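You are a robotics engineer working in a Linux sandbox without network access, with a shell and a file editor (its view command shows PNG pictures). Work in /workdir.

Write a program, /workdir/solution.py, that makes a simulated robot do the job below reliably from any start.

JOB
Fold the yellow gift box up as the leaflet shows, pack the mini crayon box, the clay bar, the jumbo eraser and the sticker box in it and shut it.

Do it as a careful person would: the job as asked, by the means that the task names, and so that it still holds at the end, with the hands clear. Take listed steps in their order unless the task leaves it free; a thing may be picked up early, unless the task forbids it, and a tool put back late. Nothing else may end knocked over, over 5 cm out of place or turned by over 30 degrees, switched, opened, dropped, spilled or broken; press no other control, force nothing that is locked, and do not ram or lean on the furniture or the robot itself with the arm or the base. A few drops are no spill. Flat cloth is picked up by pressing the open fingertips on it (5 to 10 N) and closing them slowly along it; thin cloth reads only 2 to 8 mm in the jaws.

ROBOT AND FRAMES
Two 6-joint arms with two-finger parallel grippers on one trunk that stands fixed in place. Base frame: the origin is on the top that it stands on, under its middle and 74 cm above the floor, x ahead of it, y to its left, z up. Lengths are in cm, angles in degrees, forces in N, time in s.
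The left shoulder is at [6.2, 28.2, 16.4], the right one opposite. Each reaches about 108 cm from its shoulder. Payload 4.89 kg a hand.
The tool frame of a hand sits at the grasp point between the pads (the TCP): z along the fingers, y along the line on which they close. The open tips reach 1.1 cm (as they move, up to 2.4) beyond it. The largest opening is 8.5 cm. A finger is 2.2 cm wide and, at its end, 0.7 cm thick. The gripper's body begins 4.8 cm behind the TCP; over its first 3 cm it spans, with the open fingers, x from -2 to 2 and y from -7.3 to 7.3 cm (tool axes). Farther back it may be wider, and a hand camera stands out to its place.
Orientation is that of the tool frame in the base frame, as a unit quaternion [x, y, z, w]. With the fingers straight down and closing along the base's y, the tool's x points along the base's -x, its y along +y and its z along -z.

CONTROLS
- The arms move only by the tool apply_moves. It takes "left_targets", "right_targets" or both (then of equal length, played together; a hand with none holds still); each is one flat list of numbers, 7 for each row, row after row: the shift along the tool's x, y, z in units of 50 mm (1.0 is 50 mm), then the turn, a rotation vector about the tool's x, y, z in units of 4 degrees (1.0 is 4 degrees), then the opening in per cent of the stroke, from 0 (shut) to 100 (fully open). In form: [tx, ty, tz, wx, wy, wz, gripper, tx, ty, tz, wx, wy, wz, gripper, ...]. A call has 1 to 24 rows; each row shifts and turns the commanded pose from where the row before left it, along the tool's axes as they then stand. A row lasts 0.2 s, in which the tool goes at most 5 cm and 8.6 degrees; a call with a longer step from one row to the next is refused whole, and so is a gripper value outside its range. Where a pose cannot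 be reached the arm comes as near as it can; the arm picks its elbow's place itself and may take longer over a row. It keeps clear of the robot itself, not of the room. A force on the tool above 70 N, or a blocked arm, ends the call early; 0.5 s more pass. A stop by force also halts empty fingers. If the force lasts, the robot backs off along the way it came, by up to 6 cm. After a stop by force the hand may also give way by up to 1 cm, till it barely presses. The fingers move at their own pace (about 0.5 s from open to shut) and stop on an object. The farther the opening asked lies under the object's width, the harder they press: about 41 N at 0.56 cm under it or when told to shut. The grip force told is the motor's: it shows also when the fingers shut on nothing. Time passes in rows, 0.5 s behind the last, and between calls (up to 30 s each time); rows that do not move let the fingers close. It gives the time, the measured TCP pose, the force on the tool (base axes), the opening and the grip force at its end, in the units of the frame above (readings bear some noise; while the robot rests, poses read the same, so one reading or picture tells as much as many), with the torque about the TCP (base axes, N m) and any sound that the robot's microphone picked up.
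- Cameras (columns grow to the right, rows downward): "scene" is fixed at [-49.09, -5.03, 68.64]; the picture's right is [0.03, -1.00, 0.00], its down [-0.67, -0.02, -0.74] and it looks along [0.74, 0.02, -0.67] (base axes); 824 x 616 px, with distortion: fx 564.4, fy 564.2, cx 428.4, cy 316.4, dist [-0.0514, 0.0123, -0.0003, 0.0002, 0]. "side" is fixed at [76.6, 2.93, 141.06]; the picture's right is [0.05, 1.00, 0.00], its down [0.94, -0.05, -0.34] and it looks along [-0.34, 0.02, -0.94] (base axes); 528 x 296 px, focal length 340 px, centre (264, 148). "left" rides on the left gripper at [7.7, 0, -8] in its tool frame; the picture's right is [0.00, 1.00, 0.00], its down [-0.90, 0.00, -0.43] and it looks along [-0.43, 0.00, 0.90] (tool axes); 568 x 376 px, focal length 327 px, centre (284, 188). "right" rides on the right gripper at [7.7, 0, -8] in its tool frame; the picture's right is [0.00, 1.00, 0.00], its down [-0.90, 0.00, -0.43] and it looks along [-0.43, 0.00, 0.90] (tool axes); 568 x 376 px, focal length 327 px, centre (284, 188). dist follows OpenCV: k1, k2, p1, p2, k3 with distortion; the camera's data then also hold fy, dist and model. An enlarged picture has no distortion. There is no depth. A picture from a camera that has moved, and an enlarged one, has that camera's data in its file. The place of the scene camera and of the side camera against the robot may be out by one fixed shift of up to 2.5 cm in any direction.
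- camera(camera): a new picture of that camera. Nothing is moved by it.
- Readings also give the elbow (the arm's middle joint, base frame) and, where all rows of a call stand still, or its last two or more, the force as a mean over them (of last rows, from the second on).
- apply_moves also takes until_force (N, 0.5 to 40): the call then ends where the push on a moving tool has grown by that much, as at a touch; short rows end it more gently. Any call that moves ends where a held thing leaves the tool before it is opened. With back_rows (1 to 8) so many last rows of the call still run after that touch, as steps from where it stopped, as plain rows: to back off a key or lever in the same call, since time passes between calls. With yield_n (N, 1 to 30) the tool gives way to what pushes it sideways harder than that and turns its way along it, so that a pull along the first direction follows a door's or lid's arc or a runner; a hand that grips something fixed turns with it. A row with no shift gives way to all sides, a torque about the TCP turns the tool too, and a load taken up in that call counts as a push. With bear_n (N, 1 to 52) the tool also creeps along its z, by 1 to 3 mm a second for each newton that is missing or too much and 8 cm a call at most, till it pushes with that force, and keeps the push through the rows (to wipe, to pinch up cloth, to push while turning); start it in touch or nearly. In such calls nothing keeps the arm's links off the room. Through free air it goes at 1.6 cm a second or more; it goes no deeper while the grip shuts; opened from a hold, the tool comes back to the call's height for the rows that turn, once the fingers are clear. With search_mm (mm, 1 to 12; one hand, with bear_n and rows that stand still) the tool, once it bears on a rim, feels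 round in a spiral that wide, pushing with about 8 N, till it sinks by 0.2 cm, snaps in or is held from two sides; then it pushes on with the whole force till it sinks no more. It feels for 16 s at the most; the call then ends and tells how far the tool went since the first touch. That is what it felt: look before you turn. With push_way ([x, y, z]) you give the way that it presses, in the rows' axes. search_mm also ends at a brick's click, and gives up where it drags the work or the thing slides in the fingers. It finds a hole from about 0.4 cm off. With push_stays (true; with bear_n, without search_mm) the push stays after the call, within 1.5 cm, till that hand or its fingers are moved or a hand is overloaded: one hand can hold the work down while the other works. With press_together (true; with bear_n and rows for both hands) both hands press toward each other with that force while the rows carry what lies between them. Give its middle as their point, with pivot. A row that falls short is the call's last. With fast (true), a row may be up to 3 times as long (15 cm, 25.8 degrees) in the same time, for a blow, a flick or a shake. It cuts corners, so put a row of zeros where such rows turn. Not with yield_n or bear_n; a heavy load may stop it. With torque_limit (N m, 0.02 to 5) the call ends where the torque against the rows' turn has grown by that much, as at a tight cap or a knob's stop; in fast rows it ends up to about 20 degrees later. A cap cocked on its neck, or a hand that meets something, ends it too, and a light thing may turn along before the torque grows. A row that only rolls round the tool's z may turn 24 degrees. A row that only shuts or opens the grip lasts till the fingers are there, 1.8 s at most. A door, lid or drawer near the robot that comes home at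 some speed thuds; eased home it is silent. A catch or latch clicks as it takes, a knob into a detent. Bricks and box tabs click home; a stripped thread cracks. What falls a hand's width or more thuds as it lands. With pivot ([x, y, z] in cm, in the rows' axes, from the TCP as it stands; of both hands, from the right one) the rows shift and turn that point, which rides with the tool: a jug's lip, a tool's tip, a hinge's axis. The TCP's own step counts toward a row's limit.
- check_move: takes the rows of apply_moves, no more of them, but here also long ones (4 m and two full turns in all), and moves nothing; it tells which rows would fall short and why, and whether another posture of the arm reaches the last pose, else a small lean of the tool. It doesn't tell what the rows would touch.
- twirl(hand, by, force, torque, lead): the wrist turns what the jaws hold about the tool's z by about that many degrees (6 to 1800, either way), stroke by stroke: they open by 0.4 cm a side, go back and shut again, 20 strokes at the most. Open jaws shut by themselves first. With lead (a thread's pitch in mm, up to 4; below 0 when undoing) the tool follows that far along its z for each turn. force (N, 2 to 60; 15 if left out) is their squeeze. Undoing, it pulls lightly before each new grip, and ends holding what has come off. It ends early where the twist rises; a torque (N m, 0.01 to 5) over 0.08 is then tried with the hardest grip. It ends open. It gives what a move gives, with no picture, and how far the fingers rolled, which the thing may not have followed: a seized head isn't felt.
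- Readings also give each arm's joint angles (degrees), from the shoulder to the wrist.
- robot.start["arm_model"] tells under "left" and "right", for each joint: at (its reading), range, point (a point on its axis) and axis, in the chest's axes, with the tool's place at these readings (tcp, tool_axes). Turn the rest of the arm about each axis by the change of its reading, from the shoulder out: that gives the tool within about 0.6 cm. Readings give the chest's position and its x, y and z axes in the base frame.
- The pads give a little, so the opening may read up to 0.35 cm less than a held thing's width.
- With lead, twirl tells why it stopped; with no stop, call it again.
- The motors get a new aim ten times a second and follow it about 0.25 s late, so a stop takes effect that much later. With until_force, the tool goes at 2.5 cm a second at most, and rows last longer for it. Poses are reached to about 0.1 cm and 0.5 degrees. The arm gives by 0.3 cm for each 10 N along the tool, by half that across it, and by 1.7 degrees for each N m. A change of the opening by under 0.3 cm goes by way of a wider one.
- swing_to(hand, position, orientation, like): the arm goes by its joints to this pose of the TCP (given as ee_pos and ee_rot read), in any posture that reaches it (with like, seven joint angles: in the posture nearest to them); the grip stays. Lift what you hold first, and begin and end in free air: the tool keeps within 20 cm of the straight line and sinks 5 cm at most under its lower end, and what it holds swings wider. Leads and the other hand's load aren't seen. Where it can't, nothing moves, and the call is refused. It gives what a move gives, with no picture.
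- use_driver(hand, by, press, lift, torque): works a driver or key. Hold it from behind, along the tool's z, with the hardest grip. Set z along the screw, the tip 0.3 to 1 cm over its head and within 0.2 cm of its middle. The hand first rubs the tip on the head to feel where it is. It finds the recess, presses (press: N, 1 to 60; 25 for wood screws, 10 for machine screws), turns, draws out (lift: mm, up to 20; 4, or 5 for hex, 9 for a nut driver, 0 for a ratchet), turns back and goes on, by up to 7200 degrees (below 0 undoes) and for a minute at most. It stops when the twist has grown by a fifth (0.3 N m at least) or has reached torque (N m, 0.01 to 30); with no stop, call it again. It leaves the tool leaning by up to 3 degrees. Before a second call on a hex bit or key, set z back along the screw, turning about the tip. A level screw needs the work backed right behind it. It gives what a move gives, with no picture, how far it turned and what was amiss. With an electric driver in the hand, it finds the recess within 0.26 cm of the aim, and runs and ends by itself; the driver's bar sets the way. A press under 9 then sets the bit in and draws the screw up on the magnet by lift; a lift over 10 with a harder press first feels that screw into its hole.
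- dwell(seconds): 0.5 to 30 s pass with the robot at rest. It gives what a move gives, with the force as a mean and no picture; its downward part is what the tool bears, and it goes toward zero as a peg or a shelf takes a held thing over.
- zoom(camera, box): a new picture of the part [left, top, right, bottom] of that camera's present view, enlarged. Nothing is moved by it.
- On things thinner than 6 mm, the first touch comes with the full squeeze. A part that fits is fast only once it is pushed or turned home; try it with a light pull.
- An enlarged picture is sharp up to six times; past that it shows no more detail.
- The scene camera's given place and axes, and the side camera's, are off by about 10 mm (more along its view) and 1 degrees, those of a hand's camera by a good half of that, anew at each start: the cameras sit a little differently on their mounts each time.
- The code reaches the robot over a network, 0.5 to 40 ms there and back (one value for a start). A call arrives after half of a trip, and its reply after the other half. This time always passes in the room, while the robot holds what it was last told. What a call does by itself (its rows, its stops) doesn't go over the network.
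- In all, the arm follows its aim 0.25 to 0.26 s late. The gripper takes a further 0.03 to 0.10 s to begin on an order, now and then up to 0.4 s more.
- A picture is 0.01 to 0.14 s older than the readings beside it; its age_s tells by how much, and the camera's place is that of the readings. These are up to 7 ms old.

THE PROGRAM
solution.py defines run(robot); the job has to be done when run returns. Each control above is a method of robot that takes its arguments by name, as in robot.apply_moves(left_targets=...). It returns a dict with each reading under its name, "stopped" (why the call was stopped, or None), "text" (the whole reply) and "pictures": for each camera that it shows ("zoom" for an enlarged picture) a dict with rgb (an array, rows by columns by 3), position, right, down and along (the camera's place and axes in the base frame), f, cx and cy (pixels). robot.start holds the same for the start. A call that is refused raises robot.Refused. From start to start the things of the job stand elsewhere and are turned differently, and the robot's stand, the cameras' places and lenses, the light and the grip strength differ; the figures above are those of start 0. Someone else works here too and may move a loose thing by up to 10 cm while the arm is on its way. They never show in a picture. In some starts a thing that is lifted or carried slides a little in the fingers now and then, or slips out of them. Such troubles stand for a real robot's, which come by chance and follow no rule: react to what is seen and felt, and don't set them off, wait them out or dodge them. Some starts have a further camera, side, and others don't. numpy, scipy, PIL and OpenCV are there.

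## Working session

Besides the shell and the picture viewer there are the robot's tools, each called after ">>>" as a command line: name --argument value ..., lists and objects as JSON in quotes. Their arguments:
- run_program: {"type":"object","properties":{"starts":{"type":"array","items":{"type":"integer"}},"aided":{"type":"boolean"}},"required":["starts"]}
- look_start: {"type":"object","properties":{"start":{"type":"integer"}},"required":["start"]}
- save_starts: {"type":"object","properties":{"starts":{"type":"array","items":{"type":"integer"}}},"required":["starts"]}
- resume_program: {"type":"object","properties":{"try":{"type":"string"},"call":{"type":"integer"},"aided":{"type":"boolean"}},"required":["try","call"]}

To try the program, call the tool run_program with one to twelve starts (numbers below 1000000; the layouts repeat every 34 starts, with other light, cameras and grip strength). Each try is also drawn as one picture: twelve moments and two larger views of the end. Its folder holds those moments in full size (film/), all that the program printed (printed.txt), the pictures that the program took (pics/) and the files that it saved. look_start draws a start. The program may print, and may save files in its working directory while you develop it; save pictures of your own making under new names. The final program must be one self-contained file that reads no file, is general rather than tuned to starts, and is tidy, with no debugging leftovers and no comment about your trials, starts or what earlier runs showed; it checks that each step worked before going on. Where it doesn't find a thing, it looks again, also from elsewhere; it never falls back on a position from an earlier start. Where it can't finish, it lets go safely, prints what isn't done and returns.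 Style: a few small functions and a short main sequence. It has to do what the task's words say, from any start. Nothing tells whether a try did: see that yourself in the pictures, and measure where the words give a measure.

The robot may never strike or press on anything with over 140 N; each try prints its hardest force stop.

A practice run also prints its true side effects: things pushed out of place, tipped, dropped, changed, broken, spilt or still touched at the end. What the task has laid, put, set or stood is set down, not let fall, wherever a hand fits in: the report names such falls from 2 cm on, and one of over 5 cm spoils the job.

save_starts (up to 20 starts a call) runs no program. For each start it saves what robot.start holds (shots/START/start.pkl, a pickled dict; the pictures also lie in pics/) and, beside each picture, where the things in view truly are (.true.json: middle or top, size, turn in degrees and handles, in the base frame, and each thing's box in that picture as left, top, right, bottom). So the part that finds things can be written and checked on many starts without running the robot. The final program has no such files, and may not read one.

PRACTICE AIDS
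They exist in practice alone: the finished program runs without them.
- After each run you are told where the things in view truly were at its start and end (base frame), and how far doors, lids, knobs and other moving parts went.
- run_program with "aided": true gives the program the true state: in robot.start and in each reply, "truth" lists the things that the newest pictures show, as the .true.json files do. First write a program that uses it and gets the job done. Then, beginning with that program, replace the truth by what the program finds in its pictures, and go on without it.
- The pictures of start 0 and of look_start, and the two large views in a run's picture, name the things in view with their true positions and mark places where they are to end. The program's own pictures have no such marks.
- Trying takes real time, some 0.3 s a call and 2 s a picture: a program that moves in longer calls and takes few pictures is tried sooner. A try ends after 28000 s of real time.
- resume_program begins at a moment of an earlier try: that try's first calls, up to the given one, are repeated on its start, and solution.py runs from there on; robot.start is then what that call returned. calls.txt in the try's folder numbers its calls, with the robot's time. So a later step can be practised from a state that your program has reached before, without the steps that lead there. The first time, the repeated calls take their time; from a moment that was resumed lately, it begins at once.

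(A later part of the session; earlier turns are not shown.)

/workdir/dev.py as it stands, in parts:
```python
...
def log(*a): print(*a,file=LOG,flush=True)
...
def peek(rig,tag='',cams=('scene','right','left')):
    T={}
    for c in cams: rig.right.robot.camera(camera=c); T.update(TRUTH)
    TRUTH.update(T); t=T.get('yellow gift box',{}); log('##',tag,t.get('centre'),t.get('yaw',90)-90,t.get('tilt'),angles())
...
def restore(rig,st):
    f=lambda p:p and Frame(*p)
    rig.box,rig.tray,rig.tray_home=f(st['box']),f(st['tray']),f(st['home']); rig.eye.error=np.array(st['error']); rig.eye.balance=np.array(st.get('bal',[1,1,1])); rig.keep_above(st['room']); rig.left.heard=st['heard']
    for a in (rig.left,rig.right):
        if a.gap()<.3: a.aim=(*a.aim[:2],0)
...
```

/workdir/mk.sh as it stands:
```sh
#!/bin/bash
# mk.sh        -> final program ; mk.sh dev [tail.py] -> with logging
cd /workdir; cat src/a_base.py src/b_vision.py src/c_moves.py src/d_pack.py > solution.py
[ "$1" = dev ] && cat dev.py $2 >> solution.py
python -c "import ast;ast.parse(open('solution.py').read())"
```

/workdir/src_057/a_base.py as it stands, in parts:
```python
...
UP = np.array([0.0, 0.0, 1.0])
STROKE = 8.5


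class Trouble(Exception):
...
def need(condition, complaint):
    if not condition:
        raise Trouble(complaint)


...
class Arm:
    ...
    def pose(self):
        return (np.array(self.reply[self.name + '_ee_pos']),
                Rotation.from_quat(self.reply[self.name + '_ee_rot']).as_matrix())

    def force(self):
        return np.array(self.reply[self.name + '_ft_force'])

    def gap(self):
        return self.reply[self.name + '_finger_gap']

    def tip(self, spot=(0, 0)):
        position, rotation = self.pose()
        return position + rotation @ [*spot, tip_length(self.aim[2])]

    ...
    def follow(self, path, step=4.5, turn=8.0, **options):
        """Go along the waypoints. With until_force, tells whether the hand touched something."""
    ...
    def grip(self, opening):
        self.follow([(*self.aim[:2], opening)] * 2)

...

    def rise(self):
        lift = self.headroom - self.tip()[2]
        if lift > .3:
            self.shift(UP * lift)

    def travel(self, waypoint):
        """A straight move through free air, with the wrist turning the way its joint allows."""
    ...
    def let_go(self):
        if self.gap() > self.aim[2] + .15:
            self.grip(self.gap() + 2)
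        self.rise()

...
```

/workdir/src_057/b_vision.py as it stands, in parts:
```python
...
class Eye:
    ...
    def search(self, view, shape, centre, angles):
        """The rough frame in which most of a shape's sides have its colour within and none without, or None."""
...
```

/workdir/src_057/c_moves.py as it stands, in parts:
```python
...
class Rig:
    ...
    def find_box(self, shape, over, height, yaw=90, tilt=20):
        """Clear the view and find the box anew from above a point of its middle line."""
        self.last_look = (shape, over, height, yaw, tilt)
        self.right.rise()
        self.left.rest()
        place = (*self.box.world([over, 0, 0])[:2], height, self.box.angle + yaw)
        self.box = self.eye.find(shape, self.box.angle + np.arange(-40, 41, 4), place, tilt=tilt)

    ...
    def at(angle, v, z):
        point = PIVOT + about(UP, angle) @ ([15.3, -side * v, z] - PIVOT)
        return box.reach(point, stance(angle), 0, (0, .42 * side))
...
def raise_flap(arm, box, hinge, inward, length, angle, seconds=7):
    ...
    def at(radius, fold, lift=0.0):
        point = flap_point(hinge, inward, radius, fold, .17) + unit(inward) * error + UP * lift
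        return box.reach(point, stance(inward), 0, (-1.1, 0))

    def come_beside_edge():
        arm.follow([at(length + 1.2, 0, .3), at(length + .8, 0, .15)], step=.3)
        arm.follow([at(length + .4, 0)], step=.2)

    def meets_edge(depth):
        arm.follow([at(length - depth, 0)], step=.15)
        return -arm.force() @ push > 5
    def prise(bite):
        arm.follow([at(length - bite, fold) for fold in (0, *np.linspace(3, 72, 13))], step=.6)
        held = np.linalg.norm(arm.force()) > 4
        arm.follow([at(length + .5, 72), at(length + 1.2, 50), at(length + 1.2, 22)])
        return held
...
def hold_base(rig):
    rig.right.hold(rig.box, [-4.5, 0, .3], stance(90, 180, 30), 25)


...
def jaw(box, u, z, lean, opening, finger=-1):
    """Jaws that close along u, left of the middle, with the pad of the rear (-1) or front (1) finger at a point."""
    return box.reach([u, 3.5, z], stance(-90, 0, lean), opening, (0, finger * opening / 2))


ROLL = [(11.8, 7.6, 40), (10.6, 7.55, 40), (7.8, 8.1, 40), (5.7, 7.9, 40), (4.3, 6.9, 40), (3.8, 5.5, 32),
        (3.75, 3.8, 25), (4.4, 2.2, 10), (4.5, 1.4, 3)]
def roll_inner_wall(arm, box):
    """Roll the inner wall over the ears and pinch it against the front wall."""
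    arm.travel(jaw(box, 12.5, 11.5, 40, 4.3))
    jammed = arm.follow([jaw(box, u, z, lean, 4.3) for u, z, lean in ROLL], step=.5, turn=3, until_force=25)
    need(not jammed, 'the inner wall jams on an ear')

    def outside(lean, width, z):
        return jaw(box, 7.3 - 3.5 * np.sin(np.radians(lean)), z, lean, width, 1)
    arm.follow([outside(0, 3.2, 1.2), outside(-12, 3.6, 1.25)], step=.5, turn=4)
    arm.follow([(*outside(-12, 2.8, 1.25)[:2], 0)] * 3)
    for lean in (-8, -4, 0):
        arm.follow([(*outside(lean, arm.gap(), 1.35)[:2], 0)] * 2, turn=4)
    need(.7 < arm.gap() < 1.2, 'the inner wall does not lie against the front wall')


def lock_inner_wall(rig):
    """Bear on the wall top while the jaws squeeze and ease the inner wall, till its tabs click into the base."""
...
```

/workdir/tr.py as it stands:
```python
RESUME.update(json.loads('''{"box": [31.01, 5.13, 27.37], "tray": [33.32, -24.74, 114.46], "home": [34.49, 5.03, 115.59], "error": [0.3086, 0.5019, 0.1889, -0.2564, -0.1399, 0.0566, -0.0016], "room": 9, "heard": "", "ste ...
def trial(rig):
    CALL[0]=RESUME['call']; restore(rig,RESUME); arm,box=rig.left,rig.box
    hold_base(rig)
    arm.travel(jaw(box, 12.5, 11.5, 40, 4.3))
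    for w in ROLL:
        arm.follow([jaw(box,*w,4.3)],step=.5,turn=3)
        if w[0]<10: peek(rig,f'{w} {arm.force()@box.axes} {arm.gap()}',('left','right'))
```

```bash
cd /workdir && sed -i 's/held = np.linalg.norm(arm.force()) > 4/held = np.linalg.norm(arm.force()) > 3/; s/self.box.angle + np.arange(-40, 41, 4)/self.box.angle + np.arange(-56, 57, 4)/' src/c_moves.py && ./mk.sh dev && cat > sm.sh <<'E'
#!/bin/bash
# very short summary of a run number: steps with real time, failures, odd replies
for d in runs/$1_start*; do echo "=== $d"; grep -e FAIL -e '##' -e '!!' $d/log.txt | cut -c1-230; echo "drags $(grep -c drag_blank $d/log.txt) turns $(grep -c turn_blank $d/log.txt) spots $(grep -c ' spot ' $d/log.txt)"; grep -A3 'shut box' $d/log.txt | head -2| cut -c1-200; 
python - $d <<'P'
import sys,re,numpy as np
step='';best={}
for l in open(sys.argv[1]+'/moves.txt'):
    if l[0]=='*': step=l[2:].strip(); continue
    m=re.search(r'F \[(.*?)\]',l); f=np.linalg.norm([float(x) for x in m.group(1).split()])
    if f>36: print('  force',round(f),step,l[:90].strip())
P
done
E
chmod +x sm.sh; ./sm.sh 057
```

```text
=== runs/057_start17
  !! 206 t376 ['heard: click, click']
drags 3 turns 2 spots 8
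 find 413 shut box [ 42.13  -1.97 -25.67] err [-0.03 -0.1 ] 0.3 B=87 Lbe=89 Lw=90 Ls=90 Lid=92 Tk=87 Rbe=89 Rw=92 Rs=89 T=89 
 sees [-0.16]  B=87 Lbe=89 Lw=90 Ls=90 Lid=92 Tk=87 Rbe=89 Rw=92 Rs=89 T=89
```

>>> run_program --starts '[122,131,132,121]' --aided true

```text
start 122: the program ran to its end; ended at 787 s after 436 calls; force stops 0; side effects: none; picture: runs/058_start122/film.png
truly, at the start (base frame, cm): yellow gift box middle [3.0, 22.3, 0.2], turned 145.0 degrees; mini crayon box middle [32.1, -12.4, 1.3], turned 143.0 degrees; yellow gift box inside top [2.9, 22.1, 0.3], turned 145.0 degrees; clay bar middle [24.9, -6.9, 1.3], turned 143.0 degrees; jumbo eraser middle [36.7, -6.2, 1.2], turned 143.0 degrees; sticker box middle [29.6, -0.8, 1.3], turned 143.0 degrees
truly, at the end (base frame, cm): yellow gift box middle [14.8, 14.1, 0.2], turned 60.0 degrees; mini crayon box middle [13.4, 18.1, 1.2], turned -121.0 degrees; yellow gift box inside top [14.7, 14.2, 0.3], turned 60.0 degrees; clay bar middle [10.2, 12.9, 1.2], turned -121.0 degrees; jumbo eraser middle [18.7, 15.5, 1.1], turned -120.0 degrees; sticker box middle [15.6, 10.5, 1.2], turned -121.0 degrees; blue goods tray middle [30.2, -7.2, 0.6], turned 142.0 degrees; yellow gift box right side middle [19.2, 21.6, 2.6], turned to 89.2 degrees (shut 90.0, open 0.0); yellow gift box right lid wing middle [18.6, 21.4, 3.1], turned to 90.3 degrees (shut 90.0, open 0.0); yellow gift box wall top middle [20.7, 10.6, 5.0], turned to 86.7 degrees (shut 90.0, open 0.0); yellow gift box front wall middle [21.0, 10.5, 2.6], turned to 89.4 degrees (shut 90.0, open 0.0); yellow gift box lid flap middle [20.0, 11.0, 3.0], turned to 86.8 degrees (shut 90.0, open 0.0); yellow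 gift box inner wall middle [20.4, 10.8, 2.6], turned to 92.4 degrees (shut 90.0, open 0.0); yellow gift box lid middle [14.2, 14.5, 4.9], turned to 92.8 degrees (shut 90.0, open 0.0); yellow gift box right back ear middle [11.9, 22.7, 2.6], turned to 89.4 degrees (shut 90.0, open 0.0); yellow gift box left front ear middle [17.8, 5.7, 2.6], turned to 89.6 degrees (shut 90.0, open 0.0)
truly, parts that move: yellow gift box left side turns from 90 (shut) to 0 (open) degrees: 0 at the start, 0 to 135.1 on the way, 89.7 at the end; yellow gift box left back ear turns from 90 (shut) to 0 (open) degrees: 0 at the start, -1.5 to 155.9 on the way, 89.4 at the end; yellow gift box left front ear turns from 90 (shut) to 0 (open) degrees: -0 at the start, -1.5 to 114.8 on the way, 89.6 at the end; yellow gift box left lid wing turns from 90 (shut) to 0 (open) degrees: 0 at the start, 0 to 157.6 on the way, 92.3 at the end; yellow gift box front wall turns from 90 (shut) to 0 (open) degrees: -0 at the start, -0 to 90.5 on the way, 89.4 at the end; yellow gift box back wall turns from 90 (shut) to 0 (open) degrees: -0 at the start, -1.6 to 87.4 on the way, 87.4 at the end; yellow gift box wall top turns from 90 (shut) to 0 (open) degrees: -0 at the start, -0 to 98.1 on the way, 86.7 at the end; yellow gift box inner wall turns from 90 (shut) to 0 (open) degrees: 0 at the start, -1.2 to 111 on the way, 92.4 at the end
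The box is folded, packed and shut.

start 131: the program ran to its end; ended at 783 s after 436 calls; force stops 0; side effects: none; picture: runs/058_start131/film.png
truly, at the start (base frame, cm): yellow gift box middle [8.0, 16.6, 0.2], turned 76.0 degrees; mini crayon box middle [26.3, -1.8, 1.3], turned -39.0 degrees; yellow gift box inside top [7.8, 16.7, 0.3], turned 76.0 degrees; clay bar middle [33.3, -7.5, 1.3], turned -39.0 degrees; jumbo eraser middle [21.4, -7.7, 1.2], turned -39.0 degrees; sticker box middle [28.4, -13.4, 1.3], turned -39.0 degrees
truly, at the end (base frame, cm): yellow gift box middle [12.7, 15.6, 0.2], turned 60.0 degrees; mini crayon box middle [11.6, 19.3, 1.2], turned 60.0 degrees; yellow gift box inside top [12.6, 15.7, 0.3], turned 60.0 degrees; clay bar middle [8.3, 14.3, 1.2], turned 60.0 degrees; jumbo eraser middle [16.8, 17.0, 1.1], turned 60.0 degrees; sticker box middle [13.5, 11.9, 1.2], turned 60.0 degrees; blue goods tray middle [27.4, -7.5, 0.6], turned -39.0 degrees; yellow gift box right front ear middle [21.5, 17.1, 2.6], turned to 89.6 degrees (shut 90.0, open 0.0); yellow gift box right side middle [17.1, 23.1, 2.6], turned to 89.2 degrees (shut 90.0, open 0.0); yellow gift box right lid wing middle [16.4, 22.9, 3.1], turned to 91.8 degrees (shut 90.0, open 0.0); yellow gift box wall top middle [18.7, 12.2, 5.0], turned to 87.5 degrees (shut 90.0, open 0.0); yellow gift box front wall middle [18.9, 12.0, 2.6], turned to 89.4 degrees (shut 90.0, open 0.0); yellow gift box lid flap middle [17.9, 12.6, 3.0], turned to 86.8 degrees (shut 90.0, open 0.0); yellow gift box inner wall middle [18.3, 12.3, 2.6], turned to 91.6 degrees (shut 90.0, open 0.0); yellow gift box lid middle [12.1, 16.0, 4.9], turned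 to 92.8 degrees (shut 90.0, open 0.0); yellow gift box left front ear middle [15.8, 7.2, 2.5], turned to 89.6 degrees (shut 90.0, open 0.0)
truly, parts that move: yellow gift box inner wall turns from 90 (shut) to 0 (open) degrees: 0 at the start, -1.9 to 108.5 on the way, 91.6 at the end; yellow gift box left front ear turns from 90 (shut) to 0 (open) degrees: -0 at the start, -0.1 to 113 on the way, 89.6 at the end; yellow gift box wall top turns from 90 (shut) to 0 (open) degrees: -0 at the start, -0.1 to 97.4 on the way, 87.5 at the end; yellow gift box front wall turns from 90 (shut) to 0 (open) degrees: -0 at the start, -0.1 to 90.6 on the way, 89.4 at the end; yellow gift box left side turns from 90 (shut) to 0 (open) degrees: 0 at the start, 0 to 134.1 on the way, 90.2 at the end; yellow gift box right front ear turns from 90 (shut) to 0 (open) degrees: -0 at the start, -0 to 113.3 on the way, 89.6 at the end; yellow gift box left back ear turns from 90 (shut) to 0 (open) degrees: 0 at the start, -0.1 to 158.2 on the way, 89.4 at the end; yellow gift box right side turns from 90 (shut) to 0 (open) degrees: 0 at the start, 0 to 132.7 on the way, 89.2 at the end
The box is folded, packed and shut.

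start 132: the program ran to its end; ended at 780 s after 439 calls; force stops 1, the hardest at 70 N; side effects: none; picture: runs/058_start132/film.png
truly, at the start (base frame, cm): yellow gift box middle [11.1, 23.8, 0.2], turned 121.0 degrees; mini crayon box middle [22.9, 6.0, 1.3], turned -55.0 degrees; yellow gift box inside top [10.9, 23.7, 0.3], turned 121.0 degrees; clay bar middle [28.1, -1.4, 1.3], turned -55.0 degrees; jumbo eraser middle [16.6, 1.5, 1.2], turned -55.0 degrees; sticker box middle [21.8, -5.8, 1.3], turned -55.0 degrees; blue goods tray middle [22.5, 0.1, 0.6], turned -55.0 degrees; yellow gift box left front ear middle [25.1, 19.3, 0.2], turned to -0.0 degrees (shut 90.0, open 0.0); yellow gift box left side middle [16.8, 14.3, 0.2], turned to 0.0 degrees (shut 90.0, open 0.0)
truly, at the end (base frame, cm): yellow gift box middle [7.3, 18.5, 0.2], turned 60.0 degrees; mini crayon box middle [6.0, 22.5, 1.2], turned 59.0 degrees; yellow gift box inside top [7.2, 18.6, 0.3], turned 60.0 degrees; clay bar middle [3.2, 17.2, 1.2], turned 60.0 degrees; jumbo eraser middle [11.4, 19.8, 1.1], turned 60.0 degrees; sticker box middle [8.1, 14.7, 1.2], turned 60.0 degrees; blue goods tray middle [22.2, -0.1, 0.6], turned -55.0 degrees; yellow gift box right front ear middle [16.1, 20.1, 2.6], turned to 89.6 degrees (shut 90.0, open 0.0); yellow gift box right side middle [11.6, 26.0, 2.6], turned to 89.2 degrees (shut 90.0, open 0.0); yellow gift box right lid wing middle [11.0, 25.8, 3.1], turned to 89.9 degrees (shut 90.0, open 0.0); yellow gift box wall top middle [13.2, 15.1, 5.0], turned to 83.6 degrees (shut 90.0, open 0.0); yellow gift box front wall middle [13.5, 14.9, 2.6], turned to 89.4 degrees (shut 90.0, open 0.0); yellow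 gift box inner wall middle [12.9, 15.3, 2.7], turned to 95.5 degrees (shut 90.0, open 0.0); yellow gift box lid flap middle [12.5, 15.5, 3.0], turned to 87.0 degrees (shut 90.0, open 0.0); yellow gift box lid middle [6.7, 18.9, 5.0], turned to 92.6 degrees (shut 90.0, open 0.0); yellow gift box left front ear middle [10.4, 10.1, 2.6], turned to 89.6 degrees (shut 90.0, open 0.0)
truly, parts that move: yellow gift box left front ear turns from 90 (shut) to 0 (open) degrees: -0 at the start, -0.3 to 113.6 on the way, 89.6 at the end; yellow gift box left side turns from 90 (shut) to 0 (open) degrees: 0 at the start, 0 to 134.3 on the way, 89.9 at the end; yellow gift box left back ear turns from 90 (shut) to 0 (open) degrees: 0 at the start, -0.3 to 156.6 on the way, 89.4 at the end; yellow gift box left lid wing turns from 90 (shut) to 0 (open) degrees: 0 at the start, 0 to 157.3 on the way, 91.9 at the end; yellow gift box front wall turns from 90 (shut) to 0 (open) degrees: -0 at the start, -0.1 to 91 on the way, 89.4 at the end; yellow gift box back wall turns from 90 (shut) to 0 (open) degrees: -0 at the start, -1.1 to 87.4 on the way, 87.4 at the end; yellow gift box wall top turns from 90 (shut) to 0 (open) degrees: -0 at the start, -0 to 97.5 on the way, 83.6 at the end; yellow gift box inner wall turns from 90 (shut) to 0 (open) degrees: -0 at the start, -1.7 to 109.7 on the way, 95.5 at the end
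Trouble: the left hand was stopped (stopped in row 4 (left hand): the force on the tool passed its limit at 70 N (the readings are from after the stop); the commanded pose is now the measured one).
The box is folded, packed and shut.

start 121: the program ran to its end; ended at 354 s after 224 calls; force stops 0; side effects: kit tray was pushed out of place; picture: runs/058_start121/film.png
truly, at the start (base frame, cm): yellow gift box middle [21.2, 7.2, 0.2], turned 100.0 degrees; mini crayon box middle [57.4, -4.0, 1.3], turned -68.0 degrees; yellow gift box inside top [21.0, 7.1, 0.3], turned 100.0 degrees; clay bar middle [60.8, -12.3, 1.3], turned -68.0 degrees; jumbo eraser middle [50.2, -6.9, 1.2], turned -68.0 degrees; sticker box middle [53.7, -15.2, 1.3], turned -68.0 degrees; blue goods tray middle [55.6, -9.5, 0.6], turned -68.0 degrees; yellow gift box inner wall middle [35.9, 9.9, 0.2], turned to 0.0 degrees (shut 90.0, open 0.0); yellow gift box wall top middle [33.3, 9.4, 0.2], turned to -0.0 degrees (shut 90.0, open 0.0); yellow gift box front wall middle [30.6, 8.9, 0.2], turned to -0.0 degrees (shut 90.0, open 0.0); yellow gift box right front ear middle [28.8, 19.8, 0.2], turned to -0.0 degrees (shut 90.0, open 0.0); yellow gift box left front ear middle [32.8, -1.9, 0.2], turned to -0.0 degrees (shut 90.0, open 0.0)
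truly, at the end (base frame, cm): yellow gift box middle [34.3, 21.3, 0.2], turned 121.0 degrees; mini crayon box middle [35.7, -19.4, 1.3], turned -67.0 degrees; yellow gift box inside top [34.2, 21.2, 0.3], turned 121.0 degrees; clay bar middle [39.1, -27.7, 1.3], turned -67.0 degrees; jumbo eraser middle [28.6, -22.3, 1.2], turned -67.0 degrees; sticker box middle [32.0, -30.6, 1.3], turned -67.0 degrees; yellow gift box inner wall middle [43.4, 26.8, 6.8], turned to 27.0 degrees (shut 90.0, open 0.0); yellow gift box wall top middle [43.2, 26.7, 4.2], turned to 8.6 degrees (shut 90.0, open 0.0); yellow gift box right front ear middle [37.3, 31.2, 3.4], turned to 71.5 degrees (shut 90.0, open 0.0); yellow gift box front wall middle [41.7, 25.8, 2.0], turned to 51.1 degrees (shut 90.0, open 0.0); yellow gift box left front ear middle [44.4, 19.5, 3.3], turned to 72.5 degrees (shut 90.0, open 0.0); blue goods tray middle [34.0, -24.9, 0.6], turned -67.0 degrees; yellow gift box right side middle [29.4, 29.4, 2.4], turned to 69.0 degrees (shut 90.0, open 0.0); yellow gift box left side middle [39.3, 13.2, 2.4], turned to 70.5 degrees (shut 90.0, open 0.0); yellow gift box right back ear middle [21.2, 24.5, 2.4], turned to -1.0 degrees (shut 90.0, open 0.0); yellow gift box back wall middle [26.2, 16.3, 0.2], turned to -0.0 degrees (shut 90.0, open 0.0)
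truly, parts that move: yellow gift box inner wall turns from 90 (shut) to 0 (open) degrees: 0 at the start, 0 to 77.7 on the way, 27 at the end; yellow gift box wall top turns from 90 (shut) to 0 (open) degrees: -0 at the start, -0 to 22 on the way, 8.6 at the end; yellow gift box front wall turns from 90 (shut) to 0 (open) degrees: -0 at the start, -0 to 93.7 on the way, 51.1 at the end; yellow gift box right front ear turns from 90 (shut) to 0 (open) degrees: -0 at the start, -1.4 to 113.1 on the way, 71.5 at the end; yellow gift box left front ear turns from 90 (shut) to 0 (open) degrees: -0 at the start, -2.5 to 110.8 on the way, 72.5 at the end; yellow gift box left side turns from 90 (shut) to 0 (open) degrees: 0 at the start, 0 to 135.7 on the way, 70.5 at the end; yellow gift box left back ear turns from 90 (shut) to 0 (open) degrees: 0 at the start, -2.5 to 0.4 on the way, -1.4 at the end; yellow gift box back wall turns from 90 (shut) to 0 (open) degrees: -0 at the start, -0.6 to 11.5 on the way, -0 at the end
Trouble: the inner wall jams on an ear.
Trouble: the inner wall jams on an ear.
Trouble: the right hand was stopped (stopped in row 4 (left hand): the held thing left the tool; the commanded pose is now the measured one).
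Trouble: the inner wall jams on an ear.
Not done: lock the inner wall, fold in the back ears, crease the back wall, fold the right flap of the lid, fold the left flap of the lid, fold the tuck, tip the box back, pack the mini crayon box, pack the clay bar, pack the jumbo eraser, pack the sticker box, shut the lid, push the box aside, slide the tray back.
```

```bash
cd /workdir; ./sm.sh 058
```

```text
=== runs/058_start121
FAIL ['lock_inner_wall:665', 'roll_inner_wall:651', 'need:25'] Trouble('the inner wall jams on an ear')
## fail [30.4, 5.7, 0.1] 25.0 0 F=94 I=63 Lfe=106 Ls=76 Rfe=106 Rs=76 T=15
FAIL ['lock_inner_wall:665', 'roll_inner_wall:651', 'need:25'] Trouble('the inner wall jams on an ear')
## fail [28.3, 4.8, 0.1] 27.0 0 F=92 I=64 Lfe=99 Ls=77 Rfe=99 Rs=77 T=16
  !! 200 t326 ['stopped in row 4 (left hand): the held thing left the tool; the commanded pose is now the measured one']
FAIL ['lock_inner_wall:664', 'hold_base:604', 'hold:192', 'bear:185', 'follow:140', 'need:25'] Trouble('the right hand was stopped (stopped in row 4 (left hand): the held thing left the tool; the commanded pose is now the measured
## fail [37.3, 22.9, 0.2] 30.0 0 F=49 I=23 Lfe=75 Ls=76 Rfe=73 Rs=72
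  !! 206 t329 ['right hand out of reach, approached as far as the arm can: row 4 (row 4: the arm would meet the other arm; short by 1.8 cm and 4.0 degrees)']
FAIL ['lock_inner_wall:665', 'roll_inner_wall:651', 'need:25'] Trouble('the inner wall jams on an ear')
## fail [37.3, 22.9, 0.1] 30.0 0 F=91 I=20 Lfe=92 Ls=71 Rfe=93 Rs=69 T=3
  !! 223 t352 ['right hand out of reach, approached as far as the arm can: row 4 (row 4: the arm would meet the other arm; short by 1.9 cm and 4.0 degrees)']
drags 2 turns 1 spots 0
=== runs/058_start122
  !! 202 t360 ['heard: click, click']
drags 4 turns 1 spots 8
 find 409 shut box [ 42.53  -2.03 -26.52] err [-0.05 -0.06] -0.5 B=87 Lbe=89 Lw=92 Ls=90 Lid=93 Tk=87 Rbe=89 Rw=90 Rs=89 T=87 
 sees [-0.15]  B=87 Lbe=89 Lw=92 Ls=90 Lid=93 Tk=87 Rbe=89 Rw=90 Rs=89 T=87
=== runs/058_start131
  !! 202 t359 ['heard: click, click']
drags 4 turns 1 spots 8
 find 409 shut box [ 42.39  -1.55 -25.51] err [ 0.02 -0.05] 0.5 B=87 Lbe=89 Lw=91 Ls=90 Lid=93 Tk=87 Rbe=89 Rw=92 Rs=89 T=88 
 sees [-0.14]  B=87 Lbe=89 Lw=91 Ls=90 Lid=93 Tk=87 Rbe=89 Rw=92 Rs=89 T=88
=== runs/058_start132
  !! 191 t337 ['heard: click, click']
  !! 294 t541 ['stopped in row 4 (left hand): the force on the tool passed its limit at 70 N (the readings are from after the stop); the commanded pose is now the measured one']
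FAIL ['fold_tuck:754', 'raise_flap:566', 'meets_edge:556', 'follow:140', 'need:25'] Trouble('the left hand was stopped (stopped in row 4 (left hand): the force on the tool passed its limit at 70 N (the readings are from after the 
## fail [41.0, -0.7, 4.7] -25.0 39 B=39 Lbe=90 Lw=93 Ls=90 Rbe=88 Rw=92 Rs=89 T=84
drags 3 turns 1 spots 8
 find 412 shut box [ 42.64  -1.68 -25.44] err [-0.06 -0.01] -0.4 B=87 Lbe=89 Lw=92 Ls=90 Lid=93 Tk=87 Rbe=90 Rw=90 Rs=89 T=84 
 sees [-0.15]  B=87 I=96 Lbe=89 Lw=92 Ls=90 Lid=93 Tk=87 Rbe=90 Rw=90 Rs=89 T=84
```

```bash
cd /workdir; sed -n '/\* raise the front wall/,$p' runs/058_start121/moves.txt | cut -c1-110 | head -75; grep -e find runs/058_start121/log.txt | tail -7; ls runs/058_start121/pics | grep png | tail -22 | tr '\n' ' '; for r in 122 131 132; do grep -A3 'raise the front wall' runs/058_start$r/log.txt | grep find; done; sed -n '/\* fold the tuck/,/\* tip/p' runs/058_start132/moves.txt | cut -c1-110 | head -24
```

```text
* raise the front wall
134 t227 r 5 tip [-4.01  0.06  9.33] F [-0.1  0.3 -0.3] gap 0.02 
135 t228 r 3 tip [-4.17 -0.18  1.29] F [ 0.1 -0.6  0.4] gap 0.02 
136 t230 r 7 tip [-4.11 -0.14  0.48] F [-0.5  0.4  1.2] gap 0.02 stopped in row 5 (right hand): the force on t
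137 t231 r 4 tip [-4.1  -0.12  0.35] F [-4.1 -3.2 25.5] gap 0.02 
138 t234 l 13 tip [19.64 -0.07  8.92] F [ 0.  -0.4  0.3] gap 0.02 
139 t235 l 3 tip [19.48  0.09  1.01] F [-0.2 -0.2  0.3] gap 0.02 
140 t237 l 5 tip [19.25 -0.17  0.16] F [ 0.7  0.5 -0.8] gap 0.02 
141 t238 l 3 tip [18.79  0.06  0.04] F [ 0.  -0.2  0.6] gap 0.02 
142 t240 l 5 tip [18.39  0.09  0.05] F [10.   1.   0.1] gap 0.02 
143 t243 l 14 tip [14.78 -0.03  4.78] F [ 3.9 -0.3  1. ] gap 0.02 
144 t244 l 3 tip [18.93 -0.15  2.55] F [ 0.1 -0.  -0.4] gap 0.02 
145 t247 l 14 tip [12.75  0.21  4.2 ] F [3.9 0.9 2.1] gap 0.02 
147 t252 l 5 tip [16.57  0.22  2.62] F [0.3 0.3 0.3] gap 0.02 
148 t253 l 2 tip [16.54  0.26  9.13] F [ 0.4 -0.5 -0.4] gap 0.02 
149 t256 l 13 tip [15.69 -0.18  7.03] F [-0.2 -0.4 -0.5] gap 3.61 
150 t258 l 4 tip [13.24  0.19  2.52] F [-0.4 -0.1  1.1] gap 3.61 
151 t259 l 2 tip [13.5  -0.06  2.61] F [7.  2.2 0.5] gap 0.32 
152 t264 l 24 tip [ 6.54 -0.    7.56] F [4.  3.4 1.9] gap 0.32 
154 t270 l 3 tip [ 8.94 -0.03  7.06] F [2.9 5.4 3.1] gap 0.32 
155 t272 l 2 tip [ 8.93 -0.03  7.17] F [ 0.3  1.  -0.5] gap 3.59 
156 t273 l 1 tip [ 7.64 -0.13 10.84] F [-0.2  0.9 -0.3] gap 3.59 
157 t274 r 2 tip [-4.18 -0.13  8.01] F [-0.3  0.5 -0.3] gap 0.02 
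158 t275 l 6 tip [21.01 16.9  17.72] F [0.3 0.6 0.1] gap 0.0 
159 t276 r 1 tip [-4.18 -0.13  9.  ] F [ 0.2 -0.5 -0.3] gap 0.02 
160 t278 r 5 tip [-7.99  3.72 25.54] F [ 0.3 -0.5 -0.1] gap 0.02 
* lock the inner wall
163 t280 r 5 tip [-4.03 -0.14  9.25] F [ 0.1 -0.6  0.3] gap 0.02 
164 t281 r 3 tip [-4.12  0.18  1.52] F [ 0.1 -0.  -0.8] gap 0.02 
165 t283 r 7 tip [-4.07  0.11  0.52] F [0.3 0.9 0.7] gap 0.02 stopped in row 6 (right hand): the force on the 
166 t284 r 4 tip [-4.02  0.11  0.34] F [-2.9 -4.1 25.3] gap 0.02 
167 t286 l 6 tip [14.03  3.6  10.08] F [ 0.4 -0.2 -0.3] gap 4.3 
168 t292 l 24 tip [6.7  3.41 6.17] F [ 1.3 -1.3  1.5] gap 4.3 
169 t294 l 16 tip [5.51 3.42 4.89] F [ 0.1 -0.6  5.2] gap 4.35 stopped in row 7 (left hand): the force on the 
173 t294 l 1 tip [5.44 3.29 8.99] F [ 2.5 -0.1  1. ] gap 4.31 
174 t295 r 2 tip [-3.91 -0.05  7.92] F [0.  0.1 0. ] gap 0.02 
175 t296 r 1 tip [-3.91  0.07  9.03] F [ 0.6  0.1 -1.2] gap 0.02 
176 t297 l 5 tip [20.76 16.73 17.84] F [0.5 0.3 0.1] gap 0.0 
177 t299 r 5 tip [-8.08  3.53 25.76] F [ 0.7 -0.4 -0.3] gap 0.02 
* lock the inner wall
180 t301 r 5 tip [-4.26  0.13  9.23] F [0.6 0.1 0.2] gap 0.02 
181 t302 r 3 tip [-4.25  0.01  1.34] F [-0.2 -0.9 -0.1] gap 0.02 
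182 t304 r 7 tip [-4.08  0.04  0.51] F [-0.1  0.   0.7] gap 0.02 stopped in row 5 (right hand): the force on t
183 t305 r 4 tip [-4.07  0.04  0.32] F [-2.7 -1.9 23.6] gap 0.02 
184 t307 l 6 tip [14.34  3.5  10.  ] F [0.2 0.2 0.2] gap 4.31 
185 t312 l 24 tip [6.52 3.49 6.15] F [-0.3  0.6  2.5] gap 4.31 
186 t314 l 16 tip [5.6  3.46 4.95] F [0.7 1.  5. ] gap 4.34 stopped in row 8 (left hand): the force on the too
190 t315 l 1 tip [5.64 3.48 8.84] F [ 0.8 -0.6  1.3] gap 4.29 
191 t316 r 2 tip [-3.87 -0.07  8.07] F [-0.  -0.4  0.4] gap 0.02 
192 t317 r 1 tip [-3.84 -0.08  8.88] F [-0.4  0.8  0. ] gap 0.02 
193 t318 l 6 tip [23.71 16.11 17.33] F [ 0.3 -1.1 -0.8] gap 0.27 
194 t320 r 5 tip [-8.3   3.88 25.69] F [ 0.  -0.1  0.8] gap 0.02 
* lock the inner wall
197 t323 r 6 tip [-4.03  0.05  9.33] F [0.4 0.6 0.9] gap 0.02 
198 t324 r 3 tip [-3.94 -0.01  2.61] F [ 0.2 -3.9 29.4] gap 0.02 
199 t325 r 7 tip [-4.05 -0.07  2.66] F [0.4 0.5 2.9] gap 0.02 stopped in row 2 (right hand): the force on the 
200 t326 r 4 tip [-4.17 -0.11  1.35] F [ 0.7  0.5 -0.7] gap 0.02 stopped in row 4 (left hand): the held thing 
204 t327 l 2 tip [ 8.62  4.31 16.97] F [0.1 0.2 0.4] gap 2.31 
205 t328 r 2 tip [-4.17 -0.24  9.02] F [-0.5  0.3 -0.8] gap 0.02 
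206 t329 r 5 tip [-6.83  2.61 20.47] F [ 0.3  0.7 -0.5] gap 0.02 
* lock the inner wall
207 t331 r 4 tip [-4.07 -0.03  9.41] F [ 0.2 -0.1  0.1] gap 0.02 
208 t332 r 3 tip [-4.    0.1   1.28] F [-0.3 -0.3 -0.5] gap 0.02 
209 t333 r 7 tip [-4.15  0.15  0.5 ] F [ 0.2 -0.5 -0.1] gap 0.02 stopped in row 5 (right hand): the force on t
210 t335 r 4 tip [-4.11  0.15  0.32] F [-3.3 -2.9 24.9] gap 0.02 
211 t336 l 6 tip [14.22  3.47 10.08] F [-0.4  0.8 -0.1] gap 4.26 
212 t342 l 24 tip [6.67 3.51 6.34] F [ 4.6 -1.3  5.3] gap 4.45 
213 t344 l 17 tip [6.39 3.4  4.62] F [4.6 0.5 7.6] gap 4.69 stopped in row 9 (left hand): the force on the too
217 t346 l 2 tip [6.7  3.41 5.08] F [ 0.4  0.9 -0.1] gap 6.66 
218 t347 l 1 tip [6.43 3.5  8.69] F [ 0.8 -0.4  1.1] gap 6.66 
219 t348 r 2 tip [-4.1  -0.08  8.05] F [-0.3 -0.2 -0.5] gap 0.02 
220 t348 r 1 tip [-4.03  0.04  8.87] F [ 0.2 -0.   0.7] gap 0.02 
221 t349 l 1 tip [6.37 3.5  9.01] F [0.4 0.9 1.1] gap 6.66 
222 t350 l 4 tip [ 8.57  4.23 17.75] F [-0.   0.4  0. ] gap 0.01 
223 t352 r 5 tip [-6.74  2.74 20.37] F [-0.7  1.4  1.3] gap 0.02 
 find 66 flat box [30.4   5.75 25.38] err [-0.06  0.09] 0.4  [ 0.05 -0.07  0.92  0.12  0.29  0.11  0.29]
 find 87 box [30.39  5.85 25.38] err [-0.08  0.09] 0.4 Ls=80 
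 find 109 box [30.47  5.73 25.55] err [-0.11  0.08] 0.5 Ls=80 Rs=79 
 find 133 lid [30.36  5.81 25.59] err [-0.08  0.16] 0.6 Ls=79 Rfe=65 Rs=78 
 find 162 lid [30.3   5.77 25.13] err [-0.02  0.2 ] 0.1 F=49 I=33 Ls=68 Rfe=70 Rs=69 T=10 
 find 179 lid [28.22  4.84 27.14] err [-0.05  0.08] 0.1 F=50 I=33 Lfe=76 Ls=76 Rfe=76 Rs=76 T=10 
 find 196 lid [36.53 22.05 28.88] err [ 0.4 -0.4] -1.1 F=45 I=28 Lfe=74 Ls=76 Rfe=74 Rs=76 T=8 
059_right.png 073_right.png 076_right.png 081_right.png 107_right.png 133_right.png 160_right.png 193_right.png 202_scene.png 203_right.png 204_left.png 211_right.png 220_scene.png 221_right.png 222_left.png 229_right.png 234_scene.png 235_right.png 236_left.png 248_scene.png 249_right.png 250_left.png * fold the tuck
286 t529 r 13 tip [-17.35  -2.11  17.22] F [0.9 0.1 0.8] gap 0.01 
287 t531 r 6 tip [-17.2   -2.02   1.27] F [0.  0.4 0.7] gap 0.01 
288 t532 r 7 tip [-17.27  -1.94   0.43] F [ 0.5 -0.2  1.4] gap 0.01 stopped in row 5 (right hand): the force o
289 t534 r 4 tip [-17.26  -1.93   0.28] F [-3.9 -7.3 28.6] gap 0.01 
290 t536 l 8 tip [-31.47   2.14  16.93] F [-0.3  0.3  0.6] gap 0.02 
291 t537 l 6 tip [-31.31   1.88   1.11] F [-0.1 -0.4  0.1] gap 0.02 
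292 t539 l 5 tip [-31.14   1.96  -0.  ] F [ 0.1 -1.3  2.1] gap 0.02 
293 t540 l 3 tip [-30.74   2.01   0.01] F [-1.9  2.   7.9] gap 0.02 
294 t541 l 5 tip [-30.5    1.92  -0.01] F [ 0.8  0.2 -0.5] gap 0.02 stopped in row 4 (left hand): the force on
298 t543 l 4 tip [-31.04   1.95  16.88] F [ 0.2  0.9 -0.4] gap 0.02 
299 t544 r 4 tip [-17.13  -2.19  17.02] F [-0.1 -0.2  0.5] gap 0.01 
* fold the tuck
300 t545 r 1 tip [-17.46  -1.94  17.09] F [-1.  -0.7  0.3] gap 0.01 
301 t546 r 6 tip [-17.52  -2.01   1.53] F [ 0.1  0.4 -0.1] gap 0.01 
302 t548 r 7 tip [-17.52  -1.84   0.43] F [0.4 1.2 0.1] gap 0.01 stopped in row 6 (right hand): the force on t
303 t549 r 4 tip [-17.54  -1.81   0.28] F [-3.1 -7.  28.9] gap 0.01 
304 t550 l 1 tip [-31.33   2.03  17.09] F [-0.3 -0.3 -0.1] gap 0.02 
305 t552 l 6 tip [-31.59   2.08   0.92] F [0.5 0.  0.2] gap 0.02 
306 t553 l 5 tip [-30.78   1.88   0.11] F [-0.   0.3 -0.9] gap 0.02 
307 t554 l 2 tip [-30.64   1.88   0.02] F [0.3 0.4 2.3] gap 0.02 
308 t556 l 5 tip [-30.21   1.93  -0.  ] F [-8.1 -2.5  5.1] gap 0.02 
309 t559 l 14 tip [-27.84   2.04   3.65] F [-9.5  2.8 13. ] gap 0.02 
310 t560 l 3 tip [-31.14   2.02   1.78] F [ 1.  -0.2  0.7] gap 0.02 
```

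```bash
cd /workdir && python - <<'E'
p='src/c_moves.py'; s=open(p).read()
old=s[s.index('ROLL = ['):s.index('    def outside(lean, width, z):')]
new='''# The rear finger's u and z, the lean and the opening. The front finger keeps the front wall upright meanwhile.
ROLL = [(11.8, 7.6, 40, 4.3), (10.6, 7.55, 40, 4.3), (7.8, 8.1, 40, 4.3), (5.7, 7.9, 40, 4.3), (4.55, 7, 42, 4.3),
        (4.5, 5.6, 40, 3.9), (4.4, 4, 28, 3.5), (4.35, 2.3, 12, 3.15)]


def roll_inner_wall(arm, box):
    """Roll the inner wall over the ears and pinch it against the front wall."""
    arm.travel(jaw(box, 12.5, 11.5, 40, 4.3))
    jammed = arm.follow([jaw(box, *waypoint) for waypoint in ROLL], step=.5, turn=3, until_force=30)
    need(not jammed, 'the inner wall jams on an ear')

'''
s=s.replace(old,new).replace("outside(0, 3.2, 1.2), outside","outside(0, 3.15, 1.2), outside")
s=s.replace('''        arm.follow([at(length + .4, 0)], step=.2)

''','''        arm.follow([at(length + .4, 0)], step=.2)
        arm.allow_for_load()

''')
open(p,'w').write(s)
p='src/a_base.py'; s=open(p).read()
s=s.replace('''    def rise(self):
        lift = self.headroom - self.tip()[2]''','''    def allow_for_load(self):
        """The arm gives under a load, so its aim lies that much lower than the hand."""
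        self.aim = (self.pose()[0] - UP * self.force()[2] * GIVE, *self.aim[1:])

    def rise(self, further=0.0):
        lift = self.headroom + further - self.tip()[2]''')
s=s.replace('''            self.grip(self.gap() + 2)
        self.rise()''','''            self.grip(self.gap() + 2)
        self.rise(5)''')
s=s.replace("STROKE = 8.5\n","STROKE = 8.5\nGIVE = .03  # cm for each newton along the tool\n")
open(p,'w').write(s)
E
./res.sh 058_start121 'lock the inner' 2>/dev/null; cat > res.sh <<'E'
#!/bin/bash
# res.sh RUN_startS 'step name' ['stop step'] : build a dev program that resumes at that step; prints the call number
cd /workdir; L=$(grep -h "\"step\": \"$2" runs/$1*/states.txt | head -1)
echo "RESUME.update(json.loads('''$L'''))" > tr.py; [ -n "$3" ] && echo "STOP[0]='$3'" >> tr.py
[ -n "$4" ] && cat $4 >> tr.py
./mk.sh dev tr.py; ls -d runs/$1*; echo $L | grep -o '"call.*'
E
cat > t_roll.py <<'E'
def trial(rig):
    CALL[0]=RESUME['call']; restore(rig,RESUME); arm,box=rig.left,rig.box
    hold_base(rig)
    arm.travel(jaw(box, 12.5, 11.5, 40, 4.3))
    for w in ROLL:
        arm.follow([jaw(box,*w)],step=.5,turn=3)
        if w[0]<10: peek(rig,f'{w} {arm.force()@box.axes} {arm.gap()}',('left',))
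    def outside(lean, width, z):
        return jaw(box, 7.3 - 3.5 * np.sin(np.radians(lean)), z, lean, width, 1)
    arm.follow([outside(0, 3.15, 1.2), outside(-12, 3.6, 1.25)], step=.5, turn=4); peek(rig,f'out {arm.force()@box.axes} {arm.gap()}',('left',))
    arm.follow([(*outside(-12, 2.8, 1.25)[:2], 0)] * 3); peek(rig,f'shut {arm.force()@box.axes} {arm.gap()}',('left',))
    for lean in (-8, -4, 0):
        arm.follow([(*outside(lean, arm.gap(), 1.35)[:2], 0)] * 2, turn=4); peek(rig,f'{lean} {arm.force()@box.axes} {arm.gap()}',('left',))
    globals()['hold_base']=globals()['roll_inner_wall']=lambda *a:0
    lock_inner_wall(rig)
E
./res.sh 058_start121 'lock the inner' '' t_roll.py; for r in 122 131 132; do grep -h -B1 -A0 ' 1[45] tip' runs/058_start$r/moves.txt | grep -v -e '--' | cut -c1-70 | grep -e ' [0-9] tip' | grep -e '0\.[0-9 ]*\] F' ; done | head -30
```

```text
runs/058_start121
"call": 162}
53 t86 r 4 tip [17.95 19.44  0.37] F [-2.3 -2.8 12. ] gap 0.0 
98 t164 r 5 tip [ -0.6  -14.48  -0.02] F [ 1.  -5.7  3. ] gap 0.0 
119 t203 l 5 tip [-0.45 14.52  0.01] F [ 0.7 10.3  0.8] gap 0.0 
164 t290 l 5 tip [18.46  0.02  0.09] F [8.6 0.9 1. ] gap 0.0 
264 t480 r 6 tip [-19.93 -13.29  -0.01] F [  2.8 -12.5   5.8] gap 0.01
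284 t523 l 6 tip [-19.98  13.41   0.02] F [-5.2 20.5  3.6] gap 0.0 
305 t565 l 5 tip [-30.2    1.89  -0.01] F [-9.5  0.3  6.1] gap 0.0 
98 t162 r 5 tip [ -0.49 -14.52  -0.  ] F [ 0.8 -7.8  2.5] gap 0.03 
119 t202 l 6 tip [-0.56 14.52  0.02] F [-0.2 12.6  4.7] gap 0.01 
135 t233 r 4 tip [-4.1   0.    0.34] F [-2.9 -4.1 24.1] gap 0.03 
164 t289 l 5 tip [18.43 -0.04  0.06] F [ 8.4 -0.4  0.7] gap 0.01 
264 t478 r 5 tip [-19.92 -13.22   0.02] F [  2.2 -13.1   3.6] gap 0.0 
284 t521 l 5 tip [-19.94  13.47   0.03] F [-3.7 18.2  2.7] gap 0.01 
305 t563 l 5 tip [-30.21   2.    -0.  ] F [-7.5  0.8  1.6] gap 0.01 
17 t17 r 2 tip [29.4   4.77  0.64] F [-0.7 -0.6 -0.9] gap 0.24 
31 t41 r 4 tip [15.67 21.59  0.34] F [ 0.7 -2.7 11.5] gap 0.0 
42 t63 r 4 tip [14.11 16.58  0.38] F [-2.9 -3.1 13.2] gap 0.0 
87 t139 r 5 tip [ -0.47 -14.55   0.1 ] F [ -1.7 -13.8  -0.5] gap 0.0 
108 t180 l 6 tip [-0.53 14.52 -0.  ] F [-2.1 12.6  2.7] gap 0.01 
153 t267 l 5 tip [18.47  0.02 -0.  ] F [8.3 0.7 0.3] gap 0.01 
253 t456 r 6 tip [-19.94 -13.24   0.03] F [ -0.6 -14.4   3.4] gap 0.01
273 t499 l 5 tip [-20.05  13.44   0.02] F [-2.3 24.   3. ] gap 0.02 
308 t556 l 5 tip [-30.21   1.93  -0.  ] F [-8.1 -2.5  5.1] gap 0.02 
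432 t769 r 2 tip [  6.25 -17.32   0.64] F [0.4 0.2 0.8] gap 0.32 
```

>>> resume_program --try "runs/058_start121" --call 162 --aided true

```text
start 121: the program crashed; ended at 296 s after 16 calls; force stops 0; side effects: kit tray was pushed out of place; kit box is still touched; kit box front is still touched; kit box inner is still touched; picture: runs/059_start121/film.png
truly, at the start (base frame, cm): yellow gift box middle [21.2, 7.2, 0.2], turned 100.0 degrees; mini crayon box middle [57.4, -4.0, 1.3], turned -68.0 degrees; yellow gift box inside top [21.0, 7.1, 0.3], turned 100.0 degrees; clay bar middle [60.8, -12.3, 1.3], turned -68.0 degrees; jumbo eraser middle [50.2, -6.9, 1.2], turned -68.0 degrees; sticker box middle [53.7, -15.2, 1.3], turned -68.0 degrees; blue goods tray middle [55.6, -9.5, 0.6], turned -68.0 degrees; yellow gift box inner wall middle [35.9, 9.9, 0.2], turned to 0.0 degrees (shut 90.0, open 0.0); yellow gift box wall top middle [33.3, 9.4, 0.2], turned to -0.0 degrees (shut 90.0, open 0.0); yellow gift box front wall middle [30.6, 8.9, 0.2], turned to -0.0 degrees (shut 90.0, open 0.0); yellow gift box right front ear middle [28.8, 19.8, 0.2], turned to -0.0 degrees (shut 90.0, open 0.0); yellow gift box left front ear middle [32.8, -1.9, 0.2], turned to -0.0 degrees (shut 90.0, open 0.0)
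truly, at the end (base frame, cm): yellow gift box middle [30.4, 5.7, 0.1], turned 115.0 degrees; mini crayon box middle [35.7, -19.4, 1.3], turned -67.0 degrees; yellow gift box inside top [30.3, 5.6, 0.3], turned 115.0 degrees; clay bar middle [39.1, -27.7, 1.3], turned -67.0 degrees; jumbo eraser middle [28.6, -22.3, 1.2], turned -67.0 degrees; sticker box middle [32.0, -30.6, 1.3], turned -67.0 degrees; yellow gift box wall top middle [36.5, 8.5, 5.3], turned to 14.5 degrees (shut 90.0, open 0.0); yellow gift box right front ear middle [33.2, 14.1, 3.2], turned to 105.9 degrees (shut 90.0, open 0.0); yellow gift box inner wall middle [34.3, 7.5, 6.0], turned to 61.3 degrees (shut 90.0, open 0.0); yellow gift box back wall middle [21.7, 1.7, 0.1], turned to 0.2 degrees (shut 90.0, open 0.0); yellow gift box front wall middle [36.8, 8.6, 2.6], turned to 93.9 degrees (shut 90.0, open 0.0); yellow gift box right side middle [26.6, 14.1, 2.5], turned to 75.7 degrees (shut 90.0, open 0.0); yellow gift box right back ear middle [17.9, 10.2, 2.4], turned to -1.3 degrees (shut 90.0, open 0.0); yellow gift box left back ear middle [25.6, -6.7, 2.5], turned to -1.1 degrees (shut 90.0, open 0.0); yellow gift box left front ear middle [38.6, 2.2, 3.2], turned to 106.1 degrees (shut 90.0, open 0.0); yellow gift box left side middle [34.3, -2.7, 2.5], turned to 75.7 degrees (shut 90.0, open 0.0)
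truly, parts that move: yellow gift box inner wall turns from 90 (shut) to 0 (open) degrees: 0 at the start, 0 to 77.7 on the way, 61.3 at the end; yellow gift box wall top turns from 90 (shut) to 0 (open) degrees: -0 at the start, -0 to 22 on the way, 14.5 at the end; yellow gift box front wall turns from 90 (shut) to 0 (open) degrees: -0 at the start, -0 to 93.9 on the way, 93.9 at the end; yellow gift box right front ear turns from 90 (shut) to 0 (open) degrees: -0 at the start, -1.4 to 113.1 on the way, 105.9 at the end; yellow gift box left front ear turns from 90 (shut) to 0 (open) degrees: -0 at the start, -2.5 to 110.8 on the way, 106.1 at the end; yellow gift box left side turns from 90 (shut) to 0 (open) degrees: 0 at the start, 0 to 135.7 on the way, 75.7 at the end; yellow gift box left back ear turns from 90 (shut) to 0 (open) degrees: 0 at the start, -2.5 to 0.4 on the way, -1.1 at the end; yellow gift box back wall turns from 90 (shut) to 0 (open) degrees: -0 at the start, -0 to 0.2 on the way, 0.2 at the end
Traceback (most recent call last):
  File "solution.py", line 1016, in run
    rig=Rig(Spy(robot)); RIG[:]=[rig]; trial(rig); raise SystemExit
                                       ~~~~~^^^^^
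  File "solution.py", line 1027, in trial
    arm.follow([jaw(box,*w)],step=.5,turn=3)
    ~~~~~~~~~~^^^^^^^^^^^^^^^^^^^^^^^^^^^^^^
  File "solution.py", line 141, in follow
    need('until_force' in options, f'the {self.name} hand was stopped ({self.reply["stopped"]})')
    ~~~~^^^^^^^^^^^^^^^^^^^^^^^^^^^^^^^^^^^^^^^^^^^^^^^^^^^^^^^^^^^^^^^^^^^^^^^^^^^^^^^^^^^^^^^^^
  File "solution.py", line 26, in need
    raise Trouble(complaint)
<run_path>.Trouble: the left hand was stopped (stopped in row 4 (left hand): the held thing left the tool; the commanded pose is now the measured one)
```

```bash
cd /workdir; cat runs/059*/log.txt | cut -c1-200; ls runs/059*/pics | grep png | tr '\n' ' '
```

```text
## (7.8, 8.1, 40, 4.3) [ 0.53  0.42 -0.1 ] 4.3 [30.4, 5.7, 0.1] 25.0 0 F=70 I=38 Lfe=81 Ls=68 Rfe=81 Rs=68 T=11
## (5.7, 7.9, 40, 4.3) [ 1.41 -0.77  0.3 ] 4.3 [30.4, 5.7, 0.1] 25.0 0 F=82 I=42 Lfe=86 Ls=68 Rfe=86 Rs=68 T=12
## (4.55, 7, 42, 4.3) [0.56 0.73 4.4 ] 4.35 [30.4, 5.7, 0.1] 25.0 0 F=88 I=52 Lfe=98 Ls=70 Rfe=98 Rs=71 T=14
## (4.5, 5.6, 40, 3.9) [-5.07  0.72 21.1 ] 4.21 [30.4, 5.7, 0.1] 25.0 0 F=89 I=63 Lfe=101 Ls=73 Rfe=100 Rs=73 T=14
  !! 178 t296 ['stopped in row 4 (left hand): the held thing left the tool; the commanded pose is now the measured one']
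194_right.png 204_left.png 206_left.png 208_left.png 210_left.png 
```

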